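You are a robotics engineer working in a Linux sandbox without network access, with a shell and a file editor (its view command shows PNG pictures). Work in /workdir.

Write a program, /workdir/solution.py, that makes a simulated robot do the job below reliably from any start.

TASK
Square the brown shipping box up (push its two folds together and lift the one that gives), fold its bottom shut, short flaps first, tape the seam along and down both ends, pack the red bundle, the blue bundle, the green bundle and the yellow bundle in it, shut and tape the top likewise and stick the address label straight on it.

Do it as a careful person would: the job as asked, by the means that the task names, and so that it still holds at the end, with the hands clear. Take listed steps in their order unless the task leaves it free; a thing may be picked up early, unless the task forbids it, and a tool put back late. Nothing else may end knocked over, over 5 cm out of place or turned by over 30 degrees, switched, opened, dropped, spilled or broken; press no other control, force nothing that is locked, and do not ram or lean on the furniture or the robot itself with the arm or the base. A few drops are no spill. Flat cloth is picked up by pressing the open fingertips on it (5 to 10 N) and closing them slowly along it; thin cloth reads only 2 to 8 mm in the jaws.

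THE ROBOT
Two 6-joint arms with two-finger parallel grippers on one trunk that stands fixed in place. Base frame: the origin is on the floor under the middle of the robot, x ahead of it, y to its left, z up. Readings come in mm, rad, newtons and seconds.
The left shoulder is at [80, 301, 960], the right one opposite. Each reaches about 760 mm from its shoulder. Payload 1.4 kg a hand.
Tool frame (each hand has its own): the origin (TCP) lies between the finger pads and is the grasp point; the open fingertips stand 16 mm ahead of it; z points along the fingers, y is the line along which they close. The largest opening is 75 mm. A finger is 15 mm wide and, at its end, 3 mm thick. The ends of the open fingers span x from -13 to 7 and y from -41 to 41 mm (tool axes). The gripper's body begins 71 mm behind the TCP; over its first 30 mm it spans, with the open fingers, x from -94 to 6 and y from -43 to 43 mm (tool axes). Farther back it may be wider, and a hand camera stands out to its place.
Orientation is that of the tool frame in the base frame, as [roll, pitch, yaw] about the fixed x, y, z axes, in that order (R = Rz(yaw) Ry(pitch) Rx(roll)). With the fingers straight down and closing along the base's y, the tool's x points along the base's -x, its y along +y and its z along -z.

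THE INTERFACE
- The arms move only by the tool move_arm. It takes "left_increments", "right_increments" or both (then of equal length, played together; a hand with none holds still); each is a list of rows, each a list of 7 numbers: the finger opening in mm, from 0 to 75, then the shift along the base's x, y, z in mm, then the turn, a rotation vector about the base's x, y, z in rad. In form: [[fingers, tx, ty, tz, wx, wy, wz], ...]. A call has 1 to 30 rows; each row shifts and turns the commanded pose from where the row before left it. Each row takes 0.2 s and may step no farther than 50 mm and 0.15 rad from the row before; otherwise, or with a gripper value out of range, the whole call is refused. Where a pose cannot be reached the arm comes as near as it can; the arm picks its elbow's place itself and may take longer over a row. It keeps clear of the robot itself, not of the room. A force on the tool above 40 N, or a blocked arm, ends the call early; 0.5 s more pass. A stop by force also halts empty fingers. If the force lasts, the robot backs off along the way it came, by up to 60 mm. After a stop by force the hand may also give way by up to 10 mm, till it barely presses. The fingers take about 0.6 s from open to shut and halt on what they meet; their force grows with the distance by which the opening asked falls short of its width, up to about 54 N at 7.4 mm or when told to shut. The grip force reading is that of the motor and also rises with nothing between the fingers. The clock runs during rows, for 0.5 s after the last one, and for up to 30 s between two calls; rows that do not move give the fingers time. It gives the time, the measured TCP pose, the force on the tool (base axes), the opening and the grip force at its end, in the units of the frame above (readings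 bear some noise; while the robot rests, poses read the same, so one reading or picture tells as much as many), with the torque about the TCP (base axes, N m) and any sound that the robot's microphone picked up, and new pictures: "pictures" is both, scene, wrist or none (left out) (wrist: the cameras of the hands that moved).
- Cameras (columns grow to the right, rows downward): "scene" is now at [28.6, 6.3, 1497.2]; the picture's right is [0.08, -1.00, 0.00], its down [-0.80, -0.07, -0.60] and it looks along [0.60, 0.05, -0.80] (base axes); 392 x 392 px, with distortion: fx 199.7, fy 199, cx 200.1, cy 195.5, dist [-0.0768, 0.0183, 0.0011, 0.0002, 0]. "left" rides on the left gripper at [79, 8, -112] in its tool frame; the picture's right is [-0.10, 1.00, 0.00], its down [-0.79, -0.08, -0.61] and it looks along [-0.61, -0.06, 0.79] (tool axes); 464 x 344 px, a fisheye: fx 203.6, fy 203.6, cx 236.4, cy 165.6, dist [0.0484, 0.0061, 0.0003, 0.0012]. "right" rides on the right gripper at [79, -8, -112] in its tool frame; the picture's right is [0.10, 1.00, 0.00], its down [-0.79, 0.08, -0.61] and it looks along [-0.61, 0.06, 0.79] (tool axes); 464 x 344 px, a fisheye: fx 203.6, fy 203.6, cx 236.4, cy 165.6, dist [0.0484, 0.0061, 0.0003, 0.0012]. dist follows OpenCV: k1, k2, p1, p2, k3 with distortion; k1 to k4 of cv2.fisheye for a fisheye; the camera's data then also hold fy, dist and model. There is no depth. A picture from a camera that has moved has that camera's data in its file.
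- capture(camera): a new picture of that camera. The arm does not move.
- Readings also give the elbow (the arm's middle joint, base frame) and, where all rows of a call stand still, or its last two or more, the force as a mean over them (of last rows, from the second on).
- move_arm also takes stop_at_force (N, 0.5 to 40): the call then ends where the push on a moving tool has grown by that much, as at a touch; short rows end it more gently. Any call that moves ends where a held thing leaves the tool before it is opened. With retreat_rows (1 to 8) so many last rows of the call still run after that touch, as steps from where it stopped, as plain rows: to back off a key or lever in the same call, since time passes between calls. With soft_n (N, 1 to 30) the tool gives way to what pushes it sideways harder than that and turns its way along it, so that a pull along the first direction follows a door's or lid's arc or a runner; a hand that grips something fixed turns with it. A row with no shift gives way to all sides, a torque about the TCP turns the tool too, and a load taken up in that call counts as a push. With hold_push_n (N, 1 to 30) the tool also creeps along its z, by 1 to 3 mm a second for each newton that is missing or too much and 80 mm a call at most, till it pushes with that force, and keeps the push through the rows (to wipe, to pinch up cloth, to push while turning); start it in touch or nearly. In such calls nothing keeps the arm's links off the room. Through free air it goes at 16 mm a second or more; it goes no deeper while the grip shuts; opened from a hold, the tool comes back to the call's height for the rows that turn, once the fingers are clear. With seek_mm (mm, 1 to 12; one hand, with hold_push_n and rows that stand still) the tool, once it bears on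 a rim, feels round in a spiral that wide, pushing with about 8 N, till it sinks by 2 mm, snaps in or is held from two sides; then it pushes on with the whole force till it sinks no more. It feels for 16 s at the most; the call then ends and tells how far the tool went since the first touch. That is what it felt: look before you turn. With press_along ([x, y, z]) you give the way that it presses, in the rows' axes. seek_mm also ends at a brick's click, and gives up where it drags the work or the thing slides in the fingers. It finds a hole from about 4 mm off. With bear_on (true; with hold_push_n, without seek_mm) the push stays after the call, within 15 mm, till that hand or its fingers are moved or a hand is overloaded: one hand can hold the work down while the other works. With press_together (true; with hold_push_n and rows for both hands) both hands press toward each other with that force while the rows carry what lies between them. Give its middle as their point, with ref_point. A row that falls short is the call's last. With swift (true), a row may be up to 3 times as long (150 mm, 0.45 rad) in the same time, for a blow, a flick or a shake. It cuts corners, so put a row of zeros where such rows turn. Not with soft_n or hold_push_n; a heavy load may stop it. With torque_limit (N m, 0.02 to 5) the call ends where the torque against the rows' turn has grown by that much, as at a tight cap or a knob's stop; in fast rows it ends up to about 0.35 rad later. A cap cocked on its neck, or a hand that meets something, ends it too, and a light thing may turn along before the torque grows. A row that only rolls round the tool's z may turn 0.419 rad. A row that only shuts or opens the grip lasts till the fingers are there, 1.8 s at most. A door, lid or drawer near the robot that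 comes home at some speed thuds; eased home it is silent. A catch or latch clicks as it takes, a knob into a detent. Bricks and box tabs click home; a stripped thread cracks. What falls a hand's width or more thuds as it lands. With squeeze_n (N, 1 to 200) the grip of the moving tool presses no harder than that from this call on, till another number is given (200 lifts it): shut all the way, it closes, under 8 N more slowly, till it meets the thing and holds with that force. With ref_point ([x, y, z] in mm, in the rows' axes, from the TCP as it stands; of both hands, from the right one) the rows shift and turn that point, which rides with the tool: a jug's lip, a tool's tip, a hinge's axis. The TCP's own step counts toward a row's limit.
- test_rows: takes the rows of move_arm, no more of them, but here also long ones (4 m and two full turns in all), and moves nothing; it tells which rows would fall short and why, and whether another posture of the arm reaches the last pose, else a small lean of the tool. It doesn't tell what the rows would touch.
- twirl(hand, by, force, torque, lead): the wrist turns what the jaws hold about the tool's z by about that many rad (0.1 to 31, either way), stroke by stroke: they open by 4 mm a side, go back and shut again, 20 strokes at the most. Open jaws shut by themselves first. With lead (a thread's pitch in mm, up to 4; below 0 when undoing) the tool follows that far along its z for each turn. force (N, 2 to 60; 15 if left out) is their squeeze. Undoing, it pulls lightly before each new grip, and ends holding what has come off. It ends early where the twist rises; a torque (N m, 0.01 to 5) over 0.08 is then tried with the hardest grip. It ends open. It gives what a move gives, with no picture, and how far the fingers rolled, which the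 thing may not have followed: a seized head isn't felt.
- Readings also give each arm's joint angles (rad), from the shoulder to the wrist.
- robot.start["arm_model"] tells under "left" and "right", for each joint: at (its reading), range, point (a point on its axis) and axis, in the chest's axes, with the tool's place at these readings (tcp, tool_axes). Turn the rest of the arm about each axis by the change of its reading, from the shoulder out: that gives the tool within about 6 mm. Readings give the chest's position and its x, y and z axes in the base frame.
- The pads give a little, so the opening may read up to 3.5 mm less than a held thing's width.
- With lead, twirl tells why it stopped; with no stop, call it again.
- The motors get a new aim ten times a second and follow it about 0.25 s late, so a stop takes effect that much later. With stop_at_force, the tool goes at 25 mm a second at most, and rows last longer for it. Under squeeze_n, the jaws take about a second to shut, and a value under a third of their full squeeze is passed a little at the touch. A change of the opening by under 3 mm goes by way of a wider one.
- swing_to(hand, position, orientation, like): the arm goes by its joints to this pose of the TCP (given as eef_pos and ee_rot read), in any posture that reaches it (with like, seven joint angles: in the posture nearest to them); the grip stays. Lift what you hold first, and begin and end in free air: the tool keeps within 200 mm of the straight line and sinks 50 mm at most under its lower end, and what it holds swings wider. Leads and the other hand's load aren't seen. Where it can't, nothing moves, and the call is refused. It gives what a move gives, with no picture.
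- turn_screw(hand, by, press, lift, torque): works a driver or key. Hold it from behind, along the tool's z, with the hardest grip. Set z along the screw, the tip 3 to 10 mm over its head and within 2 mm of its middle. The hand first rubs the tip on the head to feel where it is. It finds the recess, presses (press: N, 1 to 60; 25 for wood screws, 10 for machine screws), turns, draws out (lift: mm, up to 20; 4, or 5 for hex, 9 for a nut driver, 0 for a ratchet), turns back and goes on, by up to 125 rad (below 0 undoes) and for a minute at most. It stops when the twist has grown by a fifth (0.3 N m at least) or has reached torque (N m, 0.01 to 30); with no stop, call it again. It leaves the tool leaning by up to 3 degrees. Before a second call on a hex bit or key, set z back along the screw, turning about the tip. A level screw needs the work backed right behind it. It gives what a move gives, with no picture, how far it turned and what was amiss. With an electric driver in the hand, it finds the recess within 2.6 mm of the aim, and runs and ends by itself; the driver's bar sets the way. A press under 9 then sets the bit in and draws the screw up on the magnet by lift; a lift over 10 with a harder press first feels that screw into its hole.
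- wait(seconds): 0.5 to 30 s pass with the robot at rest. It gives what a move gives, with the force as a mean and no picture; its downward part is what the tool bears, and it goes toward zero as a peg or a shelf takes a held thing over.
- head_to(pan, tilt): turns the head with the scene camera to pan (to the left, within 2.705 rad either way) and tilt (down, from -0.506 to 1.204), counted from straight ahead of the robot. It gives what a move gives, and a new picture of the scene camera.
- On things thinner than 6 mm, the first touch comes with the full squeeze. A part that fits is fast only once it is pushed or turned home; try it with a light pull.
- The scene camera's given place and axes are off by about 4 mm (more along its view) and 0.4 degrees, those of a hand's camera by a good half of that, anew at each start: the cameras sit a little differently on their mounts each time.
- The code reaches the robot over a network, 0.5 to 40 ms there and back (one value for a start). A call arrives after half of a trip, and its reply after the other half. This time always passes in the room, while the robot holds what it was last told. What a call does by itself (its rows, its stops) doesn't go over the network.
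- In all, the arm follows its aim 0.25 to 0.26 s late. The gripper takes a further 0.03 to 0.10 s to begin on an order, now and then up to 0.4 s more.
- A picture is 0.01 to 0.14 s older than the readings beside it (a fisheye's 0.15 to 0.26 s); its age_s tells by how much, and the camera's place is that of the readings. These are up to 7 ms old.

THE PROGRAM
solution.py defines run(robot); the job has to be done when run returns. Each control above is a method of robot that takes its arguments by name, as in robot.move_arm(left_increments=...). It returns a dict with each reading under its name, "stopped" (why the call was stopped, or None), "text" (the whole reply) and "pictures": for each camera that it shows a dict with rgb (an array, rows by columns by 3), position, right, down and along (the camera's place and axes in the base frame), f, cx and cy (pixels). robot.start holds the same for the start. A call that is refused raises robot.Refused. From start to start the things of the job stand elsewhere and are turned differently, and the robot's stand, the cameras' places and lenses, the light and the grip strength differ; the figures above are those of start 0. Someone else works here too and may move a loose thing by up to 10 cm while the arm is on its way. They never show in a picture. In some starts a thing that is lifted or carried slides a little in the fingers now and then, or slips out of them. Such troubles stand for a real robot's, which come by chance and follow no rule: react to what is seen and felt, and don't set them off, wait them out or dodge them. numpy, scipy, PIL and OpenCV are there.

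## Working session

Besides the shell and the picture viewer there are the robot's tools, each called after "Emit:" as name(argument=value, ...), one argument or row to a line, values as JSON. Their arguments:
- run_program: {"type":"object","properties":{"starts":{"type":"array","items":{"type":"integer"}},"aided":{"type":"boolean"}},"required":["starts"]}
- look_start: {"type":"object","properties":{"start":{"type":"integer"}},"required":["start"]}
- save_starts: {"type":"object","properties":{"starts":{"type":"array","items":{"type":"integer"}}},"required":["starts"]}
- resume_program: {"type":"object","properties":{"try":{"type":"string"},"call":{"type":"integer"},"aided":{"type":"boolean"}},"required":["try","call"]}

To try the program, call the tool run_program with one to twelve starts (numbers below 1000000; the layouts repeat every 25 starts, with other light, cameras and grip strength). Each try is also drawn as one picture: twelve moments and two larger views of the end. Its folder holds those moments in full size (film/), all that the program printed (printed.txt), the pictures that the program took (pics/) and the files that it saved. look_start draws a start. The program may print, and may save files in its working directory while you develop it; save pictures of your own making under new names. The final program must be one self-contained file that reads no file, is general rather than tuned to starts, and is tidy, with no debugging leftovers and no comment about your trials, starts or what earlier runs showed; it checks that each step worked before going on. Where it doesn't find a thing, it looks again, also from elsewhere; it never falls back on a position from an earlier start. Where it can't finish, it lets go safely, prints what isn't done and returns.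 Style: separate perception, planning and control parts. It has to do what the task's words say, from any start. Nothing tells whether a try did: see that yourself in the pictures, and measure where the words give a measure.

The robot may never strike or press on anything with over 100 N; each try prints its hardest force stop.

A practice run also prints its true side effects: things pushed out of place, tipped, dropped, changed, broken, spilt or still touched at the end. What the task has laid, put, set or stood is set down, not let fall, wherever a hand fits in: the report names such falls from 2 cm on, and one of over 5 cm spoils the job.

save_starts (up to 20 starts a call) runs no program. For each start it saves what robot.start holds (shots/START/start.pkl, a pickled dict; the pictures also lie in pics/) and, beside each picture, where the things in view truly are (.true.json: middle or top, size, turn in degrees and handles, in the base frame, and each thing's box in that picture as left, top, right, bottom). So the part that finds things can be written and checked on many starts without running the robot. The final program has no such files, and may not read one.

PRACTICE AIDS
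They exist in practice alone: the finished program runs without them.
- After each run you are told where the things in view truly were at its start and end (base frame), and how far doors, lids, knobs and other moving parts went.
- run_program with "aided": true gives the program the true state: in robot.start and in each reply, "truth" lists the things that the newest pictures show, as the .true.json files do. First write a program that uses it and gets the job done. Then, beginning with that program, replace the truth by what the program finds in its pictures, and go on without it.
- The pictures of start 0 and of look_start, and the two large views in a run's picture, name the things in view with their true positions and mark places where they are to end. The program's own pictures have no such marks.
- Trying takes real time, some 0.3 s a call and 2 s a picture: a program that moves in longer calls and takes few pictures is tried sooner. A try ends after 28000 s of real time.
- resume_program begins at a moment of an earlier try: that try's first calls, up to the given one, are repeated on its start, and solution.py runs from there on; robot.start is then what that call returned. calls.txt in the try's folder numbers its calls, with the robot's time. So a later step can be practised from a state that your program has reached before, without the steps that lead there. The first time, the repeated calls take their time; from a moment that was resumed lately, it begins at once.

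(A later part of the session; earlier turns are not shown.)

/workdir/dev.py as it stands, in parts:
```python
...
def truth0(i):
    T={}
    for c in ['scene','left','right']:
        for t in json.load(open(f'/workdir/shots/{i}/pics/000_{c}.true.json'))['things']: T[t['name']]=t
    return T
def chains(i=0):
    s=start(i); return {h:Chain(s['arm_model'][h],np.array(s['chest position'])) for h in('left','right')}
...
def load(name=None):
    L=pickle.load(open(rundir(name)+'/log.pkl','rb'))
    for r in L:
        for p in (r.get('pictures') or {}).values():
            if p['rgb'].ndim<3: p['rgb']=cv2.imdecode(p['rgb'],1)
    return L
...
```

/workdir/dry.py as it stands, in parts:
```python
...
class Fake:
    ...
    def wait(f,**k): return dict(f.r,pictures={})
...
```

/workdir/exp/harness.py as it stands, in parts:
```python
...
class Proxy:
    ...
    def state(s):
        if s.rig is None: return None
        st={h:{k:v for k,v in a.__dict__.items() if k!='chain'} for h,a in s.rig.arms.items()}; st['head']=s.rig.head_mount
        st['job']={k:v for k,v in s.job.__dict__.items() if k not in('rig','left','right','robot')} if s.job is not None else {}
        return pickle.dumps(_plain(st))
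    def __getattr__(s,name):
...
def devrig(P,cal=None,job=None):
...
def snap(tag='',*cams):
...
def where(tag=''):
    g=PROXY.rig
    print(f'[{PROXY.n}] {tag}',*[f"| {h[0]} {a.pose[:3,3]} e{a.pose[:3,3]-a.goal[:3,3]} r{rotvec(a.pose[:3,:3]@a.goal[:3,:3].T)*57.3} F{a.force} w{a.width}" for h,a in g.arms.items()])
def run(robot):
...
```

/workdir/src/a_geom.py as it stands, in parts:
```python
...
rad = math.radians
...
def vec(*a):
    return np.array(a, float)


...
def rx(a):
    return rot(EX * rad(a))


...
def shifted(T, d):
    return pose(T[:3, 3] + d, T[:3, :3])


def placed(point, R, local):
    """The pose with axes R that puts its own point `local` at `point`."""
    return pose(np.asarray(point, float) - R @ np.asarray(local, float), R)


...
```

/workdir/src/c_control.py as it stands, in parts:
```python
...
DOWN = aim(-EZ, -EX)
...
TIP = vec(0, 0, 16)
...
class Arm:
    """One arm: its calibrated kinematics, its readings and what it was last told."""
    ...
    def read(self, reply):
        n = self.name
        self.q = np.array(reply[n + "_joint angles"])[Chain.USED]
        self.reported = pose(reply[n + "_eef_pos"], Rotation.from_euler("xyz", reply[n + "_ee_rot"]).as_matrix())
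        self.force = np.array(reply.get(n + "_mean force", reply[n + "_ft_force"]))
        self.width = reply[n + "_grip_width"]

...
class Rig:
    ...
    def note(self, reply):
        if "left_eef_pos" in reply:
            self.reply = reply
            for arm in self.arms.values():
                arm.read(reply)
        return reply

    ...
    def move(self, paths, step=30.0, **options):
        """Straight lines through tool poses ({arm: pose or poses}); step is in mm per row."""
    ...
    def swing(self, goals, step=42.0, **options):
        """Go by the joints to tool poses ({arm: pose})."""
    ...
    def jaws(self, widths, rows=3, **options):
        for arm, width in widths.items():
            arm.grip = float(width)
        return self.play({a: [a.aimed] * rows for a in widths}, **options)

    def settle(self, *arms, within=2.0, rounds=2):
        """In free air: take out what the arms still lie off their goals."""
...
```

```bash
cd /workdir && cat mk.py dry.py out.sh show.py dev.py exp/model.py exp/harness.py exp/e5.py exp/e6.py
```

```text
# usage: mk.py exp/file.py [try call]   -> builds solution.py (dev build)
import sys,glob,pickle,base64
src=''.join(open(f).read() for f in sorted(glob.glob('/workdir/src/*.py')))
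st,n0='',0
if len(sys.argv)>2:
    d=sorted(glob.glob(f'/workdir/runs/{sys.argv[2]}*'))[0]; n0=int(sys.argv[3])
    st=base64.b64encode([r for r in pickle.load(open(d+'/log.pkl','rb')) if r['n']==n0][0]['state']).decode()
s=src+open('/workdir/exp/model.py').read()+f'N0={n0}\nSTATE={st!r}\n'+open('/workdir/exp/harness.py').read()+open(sys.argv[1]).read()
compile(s,'solution.py','exec'); open('/workdir/solution.py','w').write(s)
# kinematic dry run of solution.py: dry.py START | dry.py TRY CALL
exec(open('/workdir/dev.py').read())
import runpy
if len(sys.argv)>2:
    L=load(sys.argv[1]); L=[r for r in L if r['n']<=int(sys.argv[2])]; s=dict([r for r in L if 'left_eef_pos' in r][-1]); s['truth']=list({t['name']:t for r in L for t in r.get('truth') or []}.values()); s['pictures']=start(0)['pictures']
else: s=start(int(sys.argv[1])); s['truth']=list(truth0(int(sys.argv[1])).values())
class Fake:
    Refused=RuntimeError
    def __init__(f): f.start=s; f.r=dict(s); f.C=chains(); f.q={h:np.array(s[h+'_joint angles'])[Chain.USED] for h in HANDS}; f.T={h:f.C[h].forward(f.q[h])[0] for h in HANDS}; f.m={h:f.q[h].copy() for h in HANDS}
    def capture(f,camera): return dict(f.r,pictures={camera:s['pictures'][camera]})
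    def wait(f,**k): return dict(f.r,pictures={})
    def head_to(f,**k): return f.capture('scene')
    def move_arm(f,**k):
        for h in HANDS:
            for r in k.get(h+'_increments',[]):
                f.T[h]=pose(f.T[h][:3,3]+r[1:4],rot(r[4:])@f.T[h][:3,:3]); f.q[h],e=f.C[h].inverse(f.T[h],f.q[h]); f.r[h+'_grip_width']=r[0]
                f.m[h]=np.clip(f.m[h],f.q[h]-Arm.LAG,f.q[h]+Arm.LAG)
            T=f.C[h].forward(f.m[h])[0]; f.r[h+'_eef_pos']=list(T[:3,3]); f.r[h+'_ee_rot']=list(Rotation.from_matrix(T[:3,:3]).as_euler('xyz')); f.r[h+'_joint angles']=list(np.insert(f.m[h],2,0))
        f.r['text']=''; f.r['stopped']=None
        return dict(f.r,pictures={})
os.makedirs('/workdir/tmp/dry',exist_ok=True); os.chdir('/workdir/tmp/dry'); runpy.run_path('/workdir/solution.py')['run'](Fake())
o=open('out.txt').read(); print(o[o.index('Traceback'):][-900:] if 'Traceback' in o else 'dry ok '+o.split('\n')[-2])
cd /workdir; rm -f tmp/a.png; d=$(ls -d runs/$1* | tail -1); echo $d; sed 's/  */ /g; s/\[ /[/g; s/ \]/]/g' $d/out.txt
# usage: show.py [run] [cols] [scale] [call numbers...]  -> tmp/a.png, montage of tagged pictures
exec(open('/workdir/dev.py').read())
a=sys.argv[1:]+['']*3; L=load(a[0] if a[0] not in('','-') else None); sel=[int(x) for x in a[3:] if x]; ims=[]
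for r in L:
    if (r['n'] in sel) if sel else 'tag' in r:
        for c,p in r['pictures'].items():
            if c=='scene':
                v=View(p); u=v.project(vec(450,0,850)); k=p['f']*.58
                im=cv2.warpAffine(p['rgb'],np.float32([[k/232,0,u[0]-k],[0,k/232,u[1]-k*172/232]]),(464,344),flags=cv2.INTER_CUBIC|cv2.WARP_INVERSE_MAP)
            else: im=p['rgb'][::-1,::-1].copy()
            cv2.putText(im,f"{r['n']} {r.get('tag','')}",(4,14),0,.5,(255,255,0)); ims.append(im)
save('a',grid(ims,int(a[1] or 3)),float(a[2] or 1))
import sys, pickle, json, glob, os
exec(open('/workdir/src/a_geom.py').read())
np.set_printoptions(precision=2, suppress=True, linewidth=170)
def start(i): return pickle.load(open(f'/workdir/shots/{i}/start.pkl','rb'))
def truth0(i):
    T={}
    for c in ['scene','left','right']:
        for t in json.load(open(f'/workdir/shots/{i}/pics/000_{c}.true.json'))['things']: T[t['name']]=t
    return T
def chains(i=0):
    s=start(i); return {h:Chain(s['arm_model'][h],np.array(s['chest position'])) for h in('left','right')}
def save(name,rgb,f=1):
    if f!=1: rgb=cv2.resize(rgb,None,fx=f,fy=f,interpolation=cv2.INTER_CUBIC)
    cv2.imwrite(f'/workdir/tmp/{name}.png',np.ascontiguousarray(rgb[...,::-1]) if rgb.ndim==3 else rgb)
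def grid(ims,n):
    ims=list(ims); h=max(i.shape[0] for i in ims); w=max(i.shape[1] for i in ims)
    ims=[np.pad(i if i.ndim==3 else np.dstack([i]*3),((0,h-i.shape[0]),(0,w-i.shape[1]),(0,0))) for i in ims]
    while len(ims)%n: ims.append(np.zeros_like(ims[0]))
    return np.vstack([np.hstack(ims[r:r+n]) for r in range(0,len(ims),n)])
def ortho(v,x0,x1,y0,y1,z,res=1.0,step=50):
    X,Y=np.meshgrid(np.arange(x1,x0,-res),np.arange(y1,y0,-res),indexing='ij')
    im=v.sample(np.dstack([X,Y,X*0+z])).copy(); o=im.copy()
    for x in range(int(np.ceil(x0/step))*step,int(x1),step):
        r=int((x1-x)/res); cv2.line(o,(0,r),(im.shape[1],r),(0,255,255))
    for y in range(int(np.ceil(y0/step))*step,int(y1),step):
        c=int((y1-y)/res); cv2.line(o,(c,0),(c,im.shape[0]),(0,255,255))
    im=cv2.addWeighted(im,.8,o,.2,0)
    for x in range(int(np.ceil(x0/step))*step,int(x1),step): cv2.putText(im,str(x),(2,int((x1-x)/res)+4),0,.35,(255,255,0))
    for y in range(int(np.ceil(y0/step))*step,int(y1),step): cv2.putText(im,str(y),(int((y1-y)/res)-14,10),0,.35,(255,255,0))
    return im
for _f in sorted(glob.glob('/workdir/src/*.py'))[1:]: exec(compile(open(_f).read(),_f,'exec'))
def rundir(name=None): return sorted(glob.glob(f'/workdir/runs/{name or ""}*'))[-1]
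def load(name=None):
    L=pickle.load(open(rundir(name)+'/log.pkl','rb'))
    for r in L:
        for p in (r.get('pictures') or {}).values():
            if p['rgb'].ndim<3: p['rgb']=cv2.imdecode(p['rgb'],1)
    return L
def arms(i=0):
    s=start(i); return [Arm(h,s['arm_model'][h],s) for h in HANDS]
MODEL={'left': {'at': [-0.02793, 0.3084, 0.0, 1.56591, 1.2617, 1.58092, -0.04695], 'range': [[-2.58309, 3.01942], [-1.53589, 2.05949], [0.0, 0.0], [0.03491, 3.05433], [-1.53589, 1.53589], [0.03491, 3.10669], [-2.05949, 2.05949]], 'point': [[60.0, 300.0, -40.9], [80.0, 300.5, 0.0], [80.0, 300.5, 0.0], [160.1, 302.8, 251.5], [411.7, 309.8, 235.6], [451.6, 310.9, 161.8], [412.3, 310.2, 126.3]], 'axis': [[0.0, 0.0, -1.0], [-0.0279, 0.9996, 0.0], [0.0, 0.0, 0.0], [-0.0279, 0.9996, 0.0], [-0.0279, 0.9996, 0.0], [0.9996, 0.0279, 0.0057], [-0.0054, -0.0104, 0.9999]], 'slides': [False, False, False, False, False, False, False], 'tcp': [369.1, 312.4, -4.9], 'tool_axes': [[-0.9998, 0.0191, -0.0052], [0.0191, 0.9998, 0.0105], [0.0054, 0.0104, -0.9999]]}, 'right': {'at': [0.82205, 0.39305, 0.0, 1.44967, 1.29503, 1.56155, 0.81193], 'range': [[-2.58309, 3.01942], [-1.53589, 2.05949], [0.0, 0.0], [0.03491, 3.05433], [-1.53589, 1.53589], [0.03491, 3.10669], [-2.05949, 2.05949]], 'point': [[60.0, -300.0, -40.9], [73.6, -285.3, 0.0], [73.6, -285.3, 0.0], [142.4, -211.3, 243.9], [314.0, -26.6, 235.8], [341.1, 2.6, 162.0], [314.1, -26.1, 126.5]], 'axis': [[0.0, 0.0, 1.0], [-0.7326, 0.6807, 0.0], [0.0, 0.0, 0.0], [-0.7326, 0.6807, 0.0], [-0.7326, 0.6807, 0.0], [-0.6807, -0.7326, -0.0036], [-0.0044, 0.009, -1.0]], 'slides': [False, False, False, False, False, False, False], 'tcp': [269.5, -25.3, -4.3], 'tool_axes': [[-0.9999, -0.0101, 0.0043], [-0.0101, 0.9999, 0.0091], [-0.0044, 0.009, -1.0]]}}

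# ---- development harness (never part of the final program) ----
import pickle, sys, traceback, base64, time as _time
np.set_printoptions(precision=1, suppress=True, linewidth=170)
class Proxy:
    def __init__(s,robot):
        s._r=robot; s.start=dict(robot.start); s.start.setdefault('arm_model',MODEL); s.Refused=robot.Refused; s.log=[]; s.truth={}; s.n=N0; s.rig=None; s.job=None; s._keep(robot.start,'start',{})
    def _keep(s,r,name,kw):
        s.seen={}
        for t in r.get('truth',[]) or []: s.seen[t['name'].replace('brown shipping box','').strip() or 'box']=t
        s.truth.update(s.seen); s.log.append(dict(r,call=name,kw=kw,n=s.n))
    def state(s):
        if s.rig is None: return None
        st={h:{k:v for k,v in a.__dict__.items() if k!='chain'} for h,a in s.rig.arms.items()}; st['head']=s.rig.head_mount
        st['job']={k:v for k,v in s.job.__dict__.items() if k not in('rig','left','right','robot')} if s.job is not None else {}
        return pickle.dumps(_plain(st))
    def __getattr__(s,name):
        f=getattr(s._r,name)
        def g(**kw):
            s.log[-1]['state']=s.state(); s.n+=1
            r=f(**kw); s._keep(r,name,kw)
            if r.get('stopped'): print(f'  [{s.n}] STOP',r['stopped'])
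            for l in r['text'].split('\n'):
                if not l.startswith(('left_','right_','time','chest','head','left joints allow','right joints allow','pictures','truth','camera')) and l.strip() and name!='capture': print(f'  [{s.n}] !',l[:200])
            return r
        return g
def _plain(x):
    if isinstance(x,dict): return {k:_plain(v) for k,v in x.items()}
    if isinstance(x,(list,tuple)): return type(x)(_plain(v) for v in x)
    if type(x).__name__ in globals() and hasattr(x,'__dict__'): return {'__class':type(x).__name__,**_plain(x.__dict__)}
    return x
def _rich(x):
    if isinstance(x,dict):
        d={k:_rich(v) for k,v in x.items() if k!='__class'}
        if '__class' not in x: return d
        c=globals()[x['__class']]; o=c.__new__(c); o.__dict__.update(d); return o
    if isinstance(x,(list,tuple)): return type(x)(_rich(v) for v in x)
    return x
CAL={0:dict(left=([-.49,-.55,.11,1.71,-.85,-5.49],[8.5,-3.8,1.5]),right=([.06,-.25,.41,-.21,.59,2.06],[-1,.6,2.5])),
     2:dict(left=([-.47,-.08,-.59,-3.37,-.81,-1.26],[-14.7,0,6.9]),right=([.18,-.34,0,-3.26,1.57,-1.94],[-12.7,3.7,6.2])),
     6:dict(left=([.17,-.42,.82,1.95,.43,-.94],[13.6,.2,3.6]),right=([-.17,-.12,-.74,1.98,-.4,-.58],[7.8,2,2.5]))}
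def devrig(P,cal=None,job=None):
    g=job.rig if job else Rig(P); P.rig=g; P.job=job
    if cal is not None:
        for h,a in g.arms.items(): a.offsets=np.radians(CAL[cal][h][0]); a.shift=vec(*CAL[cal][h][1])
    if STATE:
        st=_rich(pickle.loads(base64.b64decode(STATE)))
        for h,a in g.arms.items(): a.__dict__.update(st[h])
        g.head_mount=st['head']
        if job: job.__dict__.update(st['job'])
    return g
def snap(tag='',*cams):
    P=PROXY; seen={}
    for c in cams or ('scene',):
        P.capture(camera=c); P.log[-1]['tag']=tag; seen.update(P.seen)
    out=[]
    for k,t in sorted(seen.items()):
        if 'now' in t: out.append(''.join(w[0] for w in k.replace('back','k').split())+'=%.0f'%t['now'])
        elif k=='box': out.append(f"box{t['centre']} yaw{t['yaw']} tilt{t['tilt']}")
    print(f'[{P.n}] t={P.rig.reply["time"]} {tag}:',' '.join(out))
def where(tag=''):
    g=PROXY.rig
    print(f'[{PROXY.n}] {tag}',*[f"| {h[0]} {a.pose[:3,3]} e{a.pose[:3,3]-a.goal[:3,3]} r{rotvec(a.pose[:3,:3]@a.goal[:3,:3].T)*57.3} F{a.force} w{a.width}" for h,a in g.arms.items()])
def run(robot):
    global PROXY
    P=PROXY=Proxy(robot); old=sys.stdout; sys.stdout=open('out.txt','w',buffering=1); t0=_time.time()
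    try: main(P)
    except BaseException: traceback.print_exc(file=sys.stdout)
    finally:
        P.log[-1]['state']=P.state(); print('END call',P.n,'real',round(_time.time()-t0),'cpu',round(_time.process_time()))
        for r in P.log:
            r['pictures']={c:dict(p,rgb=cv2.imencode('.jpg',p['rgb'],[1,96,cv2.IMWRITE_JPEG_SAMPLING_FACTOR,cv2.IMWRITE_JPEG_SAMPLING_FACTOR_444])[1]) for c,p in (r.get('pictures') or {}).items()}
        pickle.dump(P.log,open('log.pkl','wb')); sys.stdout=old
def main(P):
    g=devrig(P,6); L,R=g.left,g.right
    X=428
    RL=rx(-40)@DOWN; RR=aim(-EZ,EY)
    def right(al,inward=0):
        t=np.interp(al,[2,40,90,125],[0,0,25,45]); d=np.interp(al,[2,30,90],[8,12,30]); r=170
        return placed((X,-60-r*math.cos(rad(al))+inward,744+r*math.sin(rad(al))),rx(t)@RR,(6,0,16-d))
    L.grip=0; R.grip=0
    g.swing({L:placed((X,195,800),RL,TIP),R:shifted(right(2,-10),(0,0,70))})
    g.move({L:placed((X,192,748),RL,TIP),R:shifted(right(2,-10),(0,0,8))},15,rest=1); g.settle(L,R)
    g.move({L:placed((X,190,739),RL,TIP),R:right(2,-10)},10); where()
    g.move({L:placed((X,182,739),RL,TIP),R:right(2)},5); where(); snap('down','right')
    for F in (7,12,18,24,30):
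        L.push=vec(0,-F,0); R.push=vec(0,F,0); g.jaws({L:0,R:0}); where(F)
        g.move({R:right(14)},6); where(); snap(str(F),'left','right')
        if P.truth['back wall']['now']<172 or P.truth['left wall']['now']>8: break
        g.move({R:right(2)},10)
    a0=14; L.push=vec(0,-2,0); R.push=vec(0,2,0)
    for a1 in (40,65,90,120):
        g.move({L:L.goal,R:[right(a) for a in np.linspace(a0,a1,8)[1:]]},15,rest=2); a0=a1; where(); snap(str(a1),'scene','left')
    P.wait(seconds=5)
    for a1 in (80,50,20):
        g.move({R:[right(a) for a in np.linspace(a0,a1,8)[1:]]},20,rest=2); a0=a1; where(); snap(str(a1),'left'); R.push=vec(0,0,0)
def main(P):
    g=devrig(P,6); L,R=g.left,g.right
    X=428
    def fold(al): return vec(X,-63-172*math.cos(rad(al)),744+172*math.sin(rad(al)))
    R.push=vec(0,2,-.5); tr=[]; q=R.aimed
    for w in (15,30,45,60,75):
        R.grip=w; g.move({R:placed(fold(38),aim(-EZ,EY),(6,-w/2,4))})
    R.push_point=vec(0,-37,0)
    g.move({R:[placed(fold(38),rz(-90)@rx(20)@DOWN,(6,-37.5,4))]+[placed(fold(38),rz(a)@rx(20)@DOWN,(6,-37.5,4)) for a in (-70,-45,-20,0)]},20); where(); snap('cradle','scene','left')
    def right(al):
        t=np.interp(al,[38,90,140],[20,45,62]); 
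        return placed(fold(al),rx(t)@DOWN,(6,np.interp(al,[38,90],[-37.5,0]),np.interp(al,[38,60,90,140],[4,-20,-21,2])))
    a0=38
    for a1 in (65,90,125):
        g.move({L:L.goal,R:[right(a) for a in np.linspace(a0,a1,8)[1:]]},15,rest=2); a0=a1; where(); snap(str(a1),'scene','left')
    g.note(P.wait(seconds=5)); where()
    for a1 in (90,60,30):
        R.push=vec(0,0,0); g.move({R:[right(a) for a in np.linspace(a0,a1,8)[1:]]},20,rest=2); a0=a1; where(); snap(str(a1),'scene','left')
```

```bash
cd /workdir && sh out.sh 007; sh out.sh 008; cat runs/008_start6/calls.txt | cut -c1-150 | tail -30; ls runs/008_start6
```

```text
runs/007_start6
[5] | l [427.7 201.4 753.7] e[-0.2 1.1 2.5] r[0.1 -0.1 0.3] F[-0.2 3.6 4.4] w0.0 | r [424. -246.9 758.8] e[-3.9 -1. 0.8] r[-0.4 0.8 -0.1] F[-2.1 0. 2.1] w0.0
[6] | l [429.2 197.4 753.6] e[1.2 5.2 2.3] r[0.1 -0. 0.8] F[0.2 1.4 0.5] w0.0 | r [424.3 -245.2 759.] e[-3.7 -9.3 1.1] r[-1.3 0.9 0.] F[-2.5 -5.3 8.6] w0.0
[7] t=8.5 down: kbf=0 ktf=0 kw=178 fbf=0 lbf=0 ltf=0 lw=2
[8] 7 | l [426.6 184.3 756.1] e[-1.4 -8. 4.8] r[-1.5 0. -0.3] F[0.3 6.5 2.8] w0.0 | r [425.3 -236.1 759.7] e[-2.7 -0.2 1.8] r[-0.4 0.5 0.6] F[-1.6 -7.2 3.3] w0.0
[9] | l [427.5 185.4 755.6] e[-0.5 -6.9 4.4] r[-1.4 -0.2 -0.2] F[0.2 7.3 1.5] w0.0 | r [428.6 -233.4 787.4] e[0.7 -2.4 -4.] r[-0.4 0.6 0.1] F[-0.2 -8.6 -2.6] w0.0
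[11] t=11.5 7: kbf=0 ktf=0 kw=178 box[461.0, 57.0, 749.0] yaw-89.0 tilt4 fbf=0 lbf=0 ltf=0 lw=2
[13] 12 | l [426.1 184.2 755.9] e[-1.9 -8.1 4.6] r[-1.5 0.2 -0.1] F[-0.9 11.6 3.4] w0.0 | r [428.8 -233.7 759.9] e[0.9 2.2 2.] r[-0.3 0.2 0.7] F[0.2 -10.5 3.7] w0.0
[14] | l [426.1 184.2 755.9] e[-1.9 -8.1 4.6] r[-1.5 0.2 -0.1] F[-1.3 11.2 1.1] w0.0 | r [430.9 -231.6 789.9] e[3. -0.7 -1.5] r[-0.2 0.1 0.4] F[-0.9 -11.8 -1.3] w0.0
[16] t=15.9 12: kbf=0 ktf=0 kw=178 box[461.0, 57.0, 750.0] yaw-89.0 tilt4 fbf=0 lbf=0 ltf=0 lw=2
[18] 18 | l [426. 182.2 756.3] e[-2. -10.1 5.1] r[-1.8 0.2 -0.2] F[-0.1 16.5 1.2] w0.0 | r [428.5 -231.5 760.3] e[0.6 4.4 2.3] r[0. 0.1 1.] F[0. -15.4 3.8] w0.0
[19] | l [426. 181.9 756.6] e[-2. -10.4 5.3] r[-1.9 0.3 -0.2] F[-0.3 17.1 1.6] w0.0 | r [429.6 -228.2 791.1] e[1.7 2.8 -0.3] r[0.1 -0.1 0.5] F[-0.1 -18. -0.2] w0.0
[21] t=20.4 18: kbf=0 ktf=0 kw=168 box[461.0, 57.0, 742.0] yaw-89.0 tilt0 fbf=0 lbf=0 ltf=0 lw=12
[22] | l [427.8 188.9 755.2] e[-0.2 -3.4 3.9] r[-1.1 -0. 0.2] F[-0.9 3.8 1.5] w0.0 | r [429.6 -204. 854.2] e[1.7 -7.8 -0.1] r[-1.7 -0.1 -0.2] F[-0.6 -5.9 -1.2] w0.0
[24] t=22.9 40: kbf=0 ktf=0 kw=145 box[461.0, 58.0, 742.0] yaw-89.0 tilt0 fbf=0 lbf=0 ltf=0 lw=35 rbf=0
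[25] | l [427.4 191.2 753.8] e[-0.6 -1. 2.5] r[-0.7 0.1 0.4] F[-1.1 2.1 -0.3] w0.0 | r [428.2 -131.8 901.3] e[0.2 4.5 10.9] r[1. -0.6 0.6] F[-1.6 -3.4 0.2] w0.0
[27] t=25.3 65: kbf=0 ktf=0 kw=112 box[462.0, 60.0, 742.0] yaw-89.0 tilt0 fbf=0 lbf=0 ltf=0 lw=68 rbf=0
[28] | l [427.4 191.2 753.8] e[-0.6 -1. 2.5] r[-0.7 0.1 0.4] F[-0.9 3. 1.1] w0.0 | r [427.8 -55.6 905.9] e[-0.1 3.9 7.2] r[0.6 -0.4 0.8] F[-0.2 -3.3 2.7] w0.0
[30] t=27.8 90: kbf=0 ktf=0 kw=138 box[463.0, 73.0, 799.0] yaw-88.0 tilt29 fbf=0 lbf=0 ltf=0 lw=42 rbf=0 rw=42
Traceback (most recent call last):
 File "solution.py", line 458, in run
 try: main(P)
 ~~~~^^^
 File "solution.py", line 484, in main
 g.move({L:L.goal,R:[right(a) for a in np.linspace(a0,a1,8)[1:]]},15,rest=2); a0=a1; where(); snap(str(a1),'scene','left')
 ~~~~~~^^^^^^^^^^^^^^^^^^^^^^^^^^^^^^^^^^^^^^^^^^^^^^^^^^^^^^^^^^^^^^^^^^^^^
 File "solution.py", line 359, in move
 raise Trouble(f"the {arm.name} arm can't reach {leg[1][:3, 3].round()}")
<run_path>.Trouble: the right arm can't reach [428. 18. 883.]
END call 30 real 44 cpu 1
runs/008_start6
[30] | l [426.6 187. 755.3] e[-1.4 -5.3 4.1] r[-1.5 0.2 0.1] F[-1.6 0.5 0.9] w0.0 | r [434.1 -213.8 828.6] e[0.1 -49.2 -37.8] r[2.5 -13.6 -6.2] F[-3.7 -0.1 0.] w75.2
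[32] t=33.6 cradle: kbf=0 ktf=0 kw=177 box[460.0, 56.0, 742.0] yaw-89.0 tilt0 fbf=0 ftf=0 lbf=0 ltf=-0 lw=3
[33] | l [426.6 187. 755.3] e[-1.4 -5.3 4.1] r[-1.5 0.2 0.1] F[-0.9 0.5 0.9] w0.0 | r [433.9 -160.8 854.7] e[-0. -51.3 -38.1] r[2.3 -11.8 -7.5] F[1.4 -0.9 -1.4] w75.2
[35] t=36.1 65: kbf=0 ktf=0 kw=177 box[460.0, 56.0, 742.0] yaw-89.0 tilt0 fbf=0 ftf=0 lbf=0 ltf=-0 lw=3
[36] | l [426.4 186.2 755.3] e[-1.6 -6. 4.1] r[-1.5 0.2 -0.1] F[-0.8 0.7 0.9] w0.0 | r [432. -104. 864.2] e[-2. -55.9 -36.9] r[1.3 -9.9 -9.6] F[0.4 -0.7 1.9] w75.2
[38] t=38.5 90: kbf=0 ktf=0 kw=177 box[460.0, 55.0, 742.0] yaw-89.0 tilt0 fbf=0 ftf=0 lbf=0 ltf=-0 lw=3
[39] | l [426. 186.1 754.8] e[-2. -6.2 3.5] r[-1.5 0.3 -0.1] F[-0.9 0.7 1.2] w0.0 | r [430.5 -16.7 844.6] e[-3.4 -56.5 -37.5] r[0.7 -7.8 -10.9] F[0.5 0. 1.7] w75.2
[41] t=41.0 125: kbf=0 ktf=0 kw=177 box[460.0, 55.0, 742.0] yaw-89.0 tilt0 fbf=0 ftf=0 lbf=0 ltf=-0 lw=3
[42] | l [426. 186.1 754.8] e[-2. -6.2 3.5] r[-1.5 0.3 -0.1] F[-0.7 0.7 1.4] w0.0 | r [430. -16.9 843.4] e[-4. -56.7 -38.7] r[0.7 -7.7 -10.9] F[0.5 -0.4 1.8] w75.2
[43] | l [426. 185.9 755.] e[-2. -6.4 3.7] r[-1.7 0.3 -0.1] F[-0.8 1. 1.2] w0.0 | r [431.5 -109.9 859.5] e[-2.6 -61.8 -41.7] r[0.7 -9.7 -9.9] F[-0.6 0.4 -2.3] w75.2
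[45] t=49.0 90: kbf=0 ktf=0 kw=177 box[460.0, 55.0, 742.0] yaw-89.0 tilt0 fbf=0 ftf=0 lbf=0 ltf=0 lw=3
[46] | l [426. 185.9 755.] e[-2. -6.4 3.7] r[-1.7 0.3 -0.1] F[-0.7 0.6 0.6] w0.0 | r [431.1 -183.3 845.] e[-2.9 -63.1 -41.7] r[0.3 -12. -7.2] F[-2.2 0.5 -1.4] w75.2
[48] t=51.4 60: kbf=0 ktf=0 kw=177 box[460.0, 55.0, 742.0] yaw-89.0 tilt0 fbf=0 ftf=0 lbf=0 ltf=0 lw=3
[49] | l [426. 185.9 755.] e[-2. -6.4 3.7] r[-1.7 0.3 -0.1] F[-0.8 0.6 1.3] w0.0 | r [437.7 -240. 807.1] e[3.7 -61.9 -39.5] r[0.4 -14.1 -4.7] F[0.1 0.5 1.4] w75.2
[51] t=53.9 30: kbf=0 ktf=0 kw=177 box[460.0, 55.0, 742.0] yaw-89.0 tilt0 fbf=0 ftf=0 lbf=0 ltf=0 lw=3
END call 51 real 47 cpu 1
22 22.9 s move_arm
23 22.9 s capture
24 23.0 s capture
25 24.1 s move_arm
26 25.4 s move_arm
27 26.6 s move_arm
28 27.4 s move_arm
29 28.6 s move_arm
30 33.6 s move_arm
31 33.7 s capture
32 33.7 s capture
33 36.1 s move_arm
34 36.1 s capture
35 36.1 s capture
36 38.5 s move_arm
37 38.6 s capture
38 38.6 s capture
39 41.0 s move_arm
40 41.0 s capture
41 41.1 s capture
42 46.6 s wait
43 49.0 s move_arm
44 49.0 s capture
45 49.0 s capture
46 51.4 s move_arm
47 51.4 s capture
48 51.5 s capture
49 53.9 s move_arm
50 53.9 s capture
51 53.9 s capture
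calls.txt
film
film.png
log.pkl
out.txt
pics
printed.txt
solution.py
```

View /workdir/start0/pics/000_scene.png

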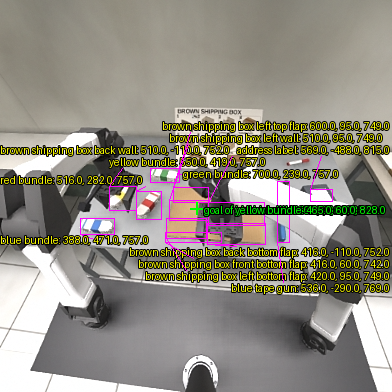

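```bash
cd /workdir && cat > tmp/t.py <<'E'
exec(open('/workdir/dev.py').read())
L=load('008')
C=chains()
for r in L:
    if r['n']<=33 and 'right_eef_pos' in r:
        st=pickle.loads(r['state']) if r.get('state') else None
        print(r['n'],r['call'],r['time'],r['right_eef_pos'],r['right_joint angles'],r['right_ft_force'],r['stopped'])
        if st: print('   told',st['right']['told'][:3,3],'aimed',st['right']['aimed'], len(r['kw'].get('right_increments',[])))
        if r['n']==30: print(np.array(r['kw']['right_increments'])); print(r['text'])
E
python3 tmp/t.py
```

```text
24 start 23.0 [427.4, -205.7, 851.3] [0.154, 0.449, 0.0, 1.792, 0.874, 1.607, 1.735] [-0.7, -5.4, -1.4] None
   told [ 431.46 -196.69  844.54] aimed [0.14 0.47 1.77 0.87 1.58 1.71] 0
25 move_arm 24.1 [434.1, -256.2, 813.5] [0.091, 0.531, 0.0, 1.815, 0.789, 1.772, 1.665] [0.2, 0.5, 1.3] None
   told [ 443.07 -195.96  851.73] aimed [0.13 0.5  1.73 0.89 1.58 1.71] 3
26 move_arm 25.4 [442.7, -258.9, 813.1] [0.089, 0.557, 0.0, 1.773, 0.799, 1.789, 1.653] [-3.6, -0.1, 0.3] None
   told [ 450.47 -195.82  851.7 ] aimed [0.13 0.52 1.69 0.9  1.58 1.71] 1
27 move_arm 26.6 [449.7, -258.8, 813.8] [0.089, 0.576, 0.0, 1.738, 0.813, 1.792, 1.655] [-5.5, 0.9, 0.2] None
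   told [ 457.87 -195.68  851.67] aimed [0.13 0.55 1.65 0.92 1.58 1.71] 1
28 move_arm 27.4 [458.3, -258.3, 814.4] [0.089, 0.604, 0.0, 1.691, 0.833, 1.791, 1.653] [-4.4, 0.0, 0.3] None
   told [ 465.27 -195.53  851.64] aimed [0.13 0.57 1.6  0.93 1.58 1.7 ] 1
29 move_arm 28.6 [463.7, -258.1, 813.4] [0.087, 0.621, 0.0, 1.665, 0.84, 1.791, 1.653] [-4.4, 0.1, 0.9] None
   told [ 431.26 -146.52  866.48] aimed [0.19 0.61 1.53 0.9  1.23 0.21] 1
30 move_arm 33.6 [431.8, -214.1, 826.4] [0.052, 0.449, 0.0, 1.963, 0.398, 1.21, 0.182] [-3.7, -0.1, 0.0] None
   told [ 431.26 -146.52  866.48] aimed [0.19 0.61 1.53 0.9  1.23 0.21] 22
[[75.   -1.05  1.01  8.09  0.   -0.11 -0.01]
 [75.   -1.58  2.09  3.88  0.   -0.09 -0.  ]
 [75.   -1.34  0.64  3.9   0.   -0.09 -0.  ]
 [75.   -1.45 -0.08  3.83  0.   -0.09 -0.  ]
 [75.    6.12  6.58 -0.87  0.02 -0.    0.11]
 [75.   -2.03  0.33 -1.09 -0.01  0.01  0.08]
 [75.   -3.17  2.49 -1.12 -0.    0.01  0.09]
 [75.   -0.07  2.95  0.09 -0.   -0.    0.09]
 [75.   -1.19  2.69  0.07 -0.   -0.    0.09]
 [75.   -1.17  2.7   0.03 -0.   -0.    0.09]
 [75.   -1.18  2.77 -0.   -0.   -0.    0.09]
 [75.   -1.34  3.31 -0.03 -0.   -0.    0.09]
 [75.   -1.52  3.85 -0.06 -0.   -0.01  0.09]
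 [75.   -2.52  2.98 -0.08 -0.   -0.01  0.09]
 [75.   -2.72  3.51 -0.13 -0.   -0.01  0.09]
 [75.   -2.37  2.54 -0.15 -0.   -0.01  0.09]
 [75.   -2.18  2.06 -0.18 -0.   -0.01  0.09]
 [75.   -2.18  2.09 -0.21 -0.   -0.01  0.09]
 [75.   -2.76  1.09 -0.24 -0.   -0.01  0.09]
 [75.   -2.76  1.11 -0.27 -0.   -0.01  0.09]
 [75.   -2.77  1.14 -0.3  -0.   -0.01  0.09]
 [75.   -2.78  1.16 -0.33 -0.   -0.01  0.09]]
time: 33.6
left_eef_pos: [426.6, 185.2, 755.2]
left_ee_rot: [-2.405, 0.037, -3.126]
left_ft_force: [-1.6, 0.5, 0.9]
left_wrist_torque: [0.03, 0.04, 0.01]
left_grip_width: 0.0
left_finger_force: 45.4
left_joint angles: [0.005, 0.864, 0.0, 1.728, 0.492, 0.834, 0.03]
left_elbow: [280.4, 297.8, 1130.8]
right_eef_pos: [431.8, -214.1, 826.4]
right_ee_rot: [2.728, 0.264, 3.019]
right_ft_force: [-3.7, -0.1, 0.0]
right_wrist_torque: [-0.04, -0.03, -0.05]
right_grip_width: 75.2
right_finger_force: 0.0
right_joint angles: [0.052, 0.449, 0.0, 1.963, 0.398, 1.21, 0.182]
right_elbow: [193.4, -293.6, 1197.5]
right joints allow a turn about the tool's z of: [1.92, -2.269]
chest position: [0.0, 0.1, 959.9]
chest axes: [[1.0, 0.0, 0.0], [0.0, 1.0, 0.0], [0.0, 0.0, 1.0]]
head pan, tilt: [-0.075, 0.991]
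33 move_arm 36.1 [430.9, -161.4, 853.1] [0.105, 0.435, 0.0, 1.955, 0.358, 1.009, 0.29] [1.2, -0.6, -1.8] None
   told [436.08 -90.45 907.04] aimed [0.24 0.6  1.52 0.84 1.01 0.29] 9
```

```bash
cd /workdir && python3 - <<'E'
import re
s=open('exp/harness.py').read()
s=s.replace("            s.log[-1]['state']=s.state(); s.n+=1\n","            s.mark(); s.n+=1\n")
s=s.replace("    def __getattr__(s,name):","    def mark(s):\n        if 'state' not in s.log[-1]: s.log[-1]['state']=s.state()\n    def __getattr__(s,name):")
s=s.replace("def run(robot):\n    global PROXY\n","_row=Arm.row\ndef _marked(a,q): PROXY.mark(); return _row(a,q)\nArm.row=_marked\ndef run(robot):\n    global PROXY\n")
s=s.replace("P.log[-1]['state']=P.state(); print('END","P.mark(); print('END")
open('exp/harness.py','w').write(s)
E
cat > tmp/t.py <<'E'
exec(open('/workdir/dev.py').read())
for n in ('002','004','005'):
    L=load(n); print(n,[(r.get('n'),r.get('tag'),list(r['pictures'])) for r in L if r.get('pictures')][:40])
print(json.dumps(truth0(6),indent=0).replace('\n',' ')[:3500])
E
python3 tmp/t.py; ls tmp pics
```

```text
002 [(None, None, ['scene', 'right']), (None, None, ['scene', 'right']), (None, None, ['right']), (None, None, ['right']), (None, None, ['right']), (None, None, ['right']), (None, None, ['scene', 'right']), (None, None, ['right']), (None, None, ['right']), (None, None, ['right']), (None, None, ['right']), (None, None, ['right']), (None, None, ['scene', 'right']), (None, None, ['left']), (None, None, ['scene', 'left'])]
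004 [(0, None, ['scene', 'right', 'left'])]
005 [(0, None, ['scene', 'right', 'left']), (5, 'h0', ['right']), (9, 'h1', ['right']), (11, 'shut', ['right']), (16, 'h2', ['right']), (20, 'h3', ['right'])]
{ "red bundle": { "name": "red bundle", "centre": [ 571.0, 227.0, 757.0 ], "size": [ 135.0, 45.0, 34.0 ], "yaw": -179.0, "tilt": 0, "foot_top_z": [ 740.0, 774.0 ], "box": [ 332, 198, 348, 213 ] }, "brown shipping box inside": { "name": "brown shipping box inside", "top": [ 415.0, 60.0, 828.0 ], "size": [ 228.0, 158.0 ], "yaw": -90.0 }, "blue bundle": { "name": "blue bundle", "centre": [ 379.0, 372.0, 757.0 ], "size": [ 135.0, 45.0, 34.0 ], "yaw": 169.0, "tilt": 0, "foot_top_z": [ 740.0, 774.0 ], "box": [ 383, 138, 430, 195 ] }, "green bundle": { "name": "green bundle", "centre": [ 566.0, 431.0, 757.0 ], "size": [ 135.0, 45.0, 34.0 ], "yaw": 16.0, "tilt": 0, "foot_top_z": [ 740.0, 774.0 ], "box": [ 369, 198, 399, 238 ] }, "yellow bundle": { "name": "yellow bundle", "centre": [ 589.0, 305.0, 757.0 ], "size": [ 135.0, 45.0, 34.0 ], "yaw": 177.0, "tilt": 0, "foot_top_z": [ 740.0, 774.0 ], "box": [ 340, 203, 369, 243 ] }, "address label": { "name": "address label", "centre": [ 435.0, -470.0, 815.0 ], "size": [ 76.0, 114.0, 0.0 ], "yaw": -90.0, "tilt": 0, "foot_top_z": [ 814.0, 816.0 ], "box": [ 20, 142, 61, 190 ] }, "brown shipping box back bottom flap": { "name": "brown shipping box back bottom flap", "centre": [ 366.0, -110.0, 752.0 ], "handles": [ [ 331.0, -149.0, 752.0 ] ], "moves": "turns", "axis": [ 0.0, -1.0, 0.0 ], "pivot": [ 409.0, -110.0, 752.0 ], "now": 0.0, "shut_open": [ 90.0, 0.0 ], "box": [ 133, 106, 267, 162 ] }, "brown shipping box front bottom flap": { "name": "brown shipping box front bottom flap", "centre": [ 366.0, 60.0, 742.0 ], "handles": [ [ 331.0, 99.0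, 742.0 ] ], "moves": "turns", "axis": [ 0.0, 1.0, 0.0 ], "pivot": [ 409.0, 60.0, 742.0 ], "now": 0.0, "shut_open": [ 90.0, 0.0 ], "box": [ 230, 115, 349, 160 ] }, "brown shipping box left bottom flap": { "name": "brown shipping box left bottom flap", "centre": [ 370.0, 95.0, 749.0 ], "handles": [ [ 335.0, 68.0, 750.0 ] ], "moves": "turns", "axis": [ 0.0, -1.0, 0.03 ], "pivot": [ 413.0, 95.0, 749.0 ], "now": 0.0, "shut_open": [ 90.0, 0.0 ], "box": [ 261, 123, 349, 170 ] }, "brown shipping box back wall": { "name": "brown shipping box back wall", "centre": [ 460.0, -110.0, 752.0 ], "moves": "turns", "axis": [ -1.0, 0.0, 0.0 ], "pivot": [ 460.0, -230.0, 750.0 ], "now": 178.0, "shut_open": [ 90.0, 0.0 ], "box": [ 139, 149, 261, 198 ] }, "brown shipping box left wall": { "name": "brown shipping box left wall", "centre": [ 460.0, 95.0, 749.0 ], "moves": "turns", "axis": [ -1.0, 0.0, 0.0 ], "pivot": [ 460.0, 10.0, 750.0 ], "now": 2.0, "shut_open": [ 90.0, 0.0 ], "box": [ 252, 163, 335, 200 ] }, "brown shipping box back top flap": { "name": "brown shipping box back top flap", "centre": [ 554.0, -110.0, 752.0 ], "handles": [ [ 589.0, -110.0, 752.0 ] ], "moves": "turns", "axis": [ 0.0, 1.0, 0.0 ], "pivot": [ 511.0, -110.0, 752.0 ], "now": 0.0, "shut_open": [ 90.0, 0.0 ], "box": [ 177, 192, 250, 222 ] }, "brown shipping box front top flap": { "name": "brown shipping box front top flap", "centre": [ 554.0, 60.0, 742.0 ], "handles": [ [ 589.0, 60.0, 742.0 ] ], "moves": "turns", "axis": [ 0.0, -1.0, 0.0 ], "pivot": [ 511.0, 60.0, 742.0 ], "now": 0.0, "shut_open": [ 90.0, 0.0 ], "box": [ 245, 198, 252, 220 ] }, "brown shipping box left top flap": { "name": "brown shipping box left top flap", "centre": [ 550.0, 95.0, 749.0 ], "handles": [ [ 585.0, 95.0, 749.0 ] ], "moves": "turns", "axis":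 [ 0.0, 1.0, -0.03 ], "pivot": [ 507.0, 95.0, 749.0 ], "now": 0.0, "shut_open": [ 90.0, 0.0 ], "b
pics:

tmp:
b.png
calib.pkl
dry
t.py
```

```bash
cd /workdir && cat > exp/e7.py <<'E'
def main(P):
    g=devrig(P,6); L,R=g.left,g.right
    X=428; W=44
    RL=rx(-62)@DOWN; RR=rx(20)@DOWN
    def right(al,inward=0):
        r=170
        return placed((X,-60-r*math.cos(rad(al))+inward,735+r*math.sin(rad(al))),RR,(0,-W/2,16))
    L.grip=0; R.grip=W; R.push_point=vec(0,-W/2,8)
    g.swing({L:placed((X,195,800),RL,TIP),R:shifted(right(2,-10),(0,0,70))})
    g.move({L:placed((X,192,750),RL,TIP),R:shifted(right(2,-10),(0,0,8))},15,rest=1); g.settle(L,R)
    g.move({L:placed((X,190,741),RL,TIP),R:right(2,-10)},10); where()
    g.move({L:placed((X,182,741),RL,TIP),R:right(2)},5); where(); snap('down','right')
    for F in (16,22,28):
        L.push=vec(0,-F,-2); R.push=vec(0,F,0); g.jaws({L:0,R:W},rows=7); where(F)
        g.move({R:right(14)},6); where(); snap(str(F),'left','right')
        if P.truth['back wall']['now']<172 or P.truth['left wall']['now']>8: break
        g.move({R:right(2)},10)
    a0=14; L.push=vec(0,-2,-1); R.push=vec(0,2,0)
    for a1 in (40,65,90,110,130):
        g.move({L:L.goal,R:[right(a) for a in np.linspace(a0,a1,8)[1:]]},15,rest=2); a0=a1; where(); snap(str(a1),'scene','left')
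    g.note(P.wait(seconds=5)); where()
    for a1 in (110,90,70,50,30):
        R.push=vec(0,0,0); g.move({R:[right(a) for a in np.linspace(a0,a1,8)[1:]]},20,rest=2); a0=a1; where(); snap(str(a1),'scene')
E
python3 mk.py exp/e7.py && python3 dry.py 6
```

```text
dry ok END call 46 real 0 cpu 1
```

Emit:
run_program(
  starts=[6],
  aided=true,
)

```text
start 6: the program ran to its end; ended at 54 s after 48 calls; force stops 0; side effects: ct red is still touched; picture: runs/009_start6/film.png
truly, at the start (base frame, mm): red bundle middle [571.0, 227.0, 757.0], turned -179.0 degrees; brown shipping box inside top [415.0, 60.0, 828.0], turned -90.0 degrees; blue bundle middle [379.0, 372.0, 757.0], turned 169.0 degrees; green bundle middle [566.0, 431.0, 757.0], turned 16.0 degrees; yellow bundle middle [589.0, 305.0, 757.0], turned 177.0 degrees; address label middle [435.0, -470.0, 815.0], turned -90.0 degrees; brown shipping box back bottom flap middle [366.0, -110.0, 752.0], turned to 0.0 degrees (shut 90.0, open 0.0); brown shipping box front bottom flap middle [366.0, 60.0, 742.0], turned to 0.0 degrees (shut 90.0, open 0.0); brown shipping box left bottom flap middle [370.0, 95.0, 749.0], turned to 0.0 degrees (shut 90.0, open 0.0); brown shipping box back wall middle [460.0, -110.0, 752.0], turned to 178.0 degrees (shut 90.0, open 0.0); brown shipping box left wall middle [460.0, 95.0, 749.0], turned to 2.0 degrees (shut 90.0, open 0.0); brown shipping box back top flap middle [554.0, -110.0, 752.0], turned to 0.0 degrees (shut 90.0, open 0.0); brown shipping box front top flap middle [554.0, 60.0, 742.0], turned to 0.0 degrees (shut 90.0, open 0.0); brown shipping box left top flap middle [550.0, 95.0, 749.0], turned to 0.0 degrees (shut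 90.0, open 0.0); blue tape gun middle [473.0, -326.0, 769.0], turned 2.0 degrees
truly, at the end (base frame, mm): brown shipping box middle [479.0, 104.0, 742.0], turned -95.0 degrees; red bundle middle [582.0, 244.0, 757.0], turned -180.0 degrees; brown shipping box inside top [434.0, 109.0, 828.0], turned -95.0 degrees; blue bundle middle [379.0, 372.0, 757.0], turned 169.0 degrees; green bundle middle [566.0, 431.0, 757.0], turned 16.0 degrees; yellow bundle middle [594.0, 344.0, 757.0], turned 178.0 degrees; address label middle [435.0, -470.0, 815.0], turned -90.0 degrees; brown shipping box left wall middle [482.0, 139.0, 749.0], turned to 2.0 degrees (shut 90.0, open 0.0); brown shipping box left bottom flap middle [393.0, 148.0, 748.0], turned to 0.2 degrees (shut 90.0, open 0.0); brown shipping box front bottom flap middle [385.0, 113.0, 742.0], turned to -0.0 degrees (shut 90.0, open 0.0); brown shipping box right wall middle [460.0, -100.0, 745.0], turned to 2.0 degrees (shut 90.0, open 0.0); brown shipping box left top flap middle [572.0, 131.0, 748.0], turned to 0.2 degrees (shut 90.0, open 0.0); brown shipping box right bottom flap middle [370.0, -91.0, 745.0], turned to -0.0 degrees (shut 90.0, open 0.0); brown shipping box back wall middle [463.0, -65.0, 752.0], turned to 178.0 degrees (shut 90.0, open 0.0); blue tape gun middle [475.0, -329.0, 769.0], turned -1.0 degrees; brown shipping box right top flap middle [549.0, -108.0, 745.0], turned to -0.0 degrees (shut 90.0, open 0.0)
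truly, parts that move: brown shipping box back bottom flap turns from 90 (shut) to 0 (open) degrees: 0 at the start, 0 to 0.4 on the way, 0.4 at the end; brown shipping box front bottom flap turns from 90 (shut) to 0 (open) degrees: 0 at the start, 0 to 0 on the way, -0 at the end; brown shipping box left bottom flap turns from 90 (shut) to 0 (open) degrees: 0 at the start, 0 to 0.2 on the way, 0.2 at the end; brown shipping box back wall turns from 90 (shut) to 0 (open) degrees: 178 at the start, 177.9 to 178 on the way, 178 at the end; brown shipping box left wall turns from 90 (shut) to 0 (open) degrees: 2 at the start, 2 to 2.1 on the way, 2 at the end; brown shipping box back top flap turns from 90 (shut) to 0 (open) degrees: 0 at the start, 0 to 0.4 on the way, 0.4 at the end; brown shipping box front top flap turns from 90 (shut) to 0 (open) degrees: 0 at the start, 0 to 0 on the way, 0 at the end; brown shipping box left top flap turns from 90 (shut) to 0 (open) degrees: 0 at the start, 0 to 0.2 on the way, 0.2 at the end
```

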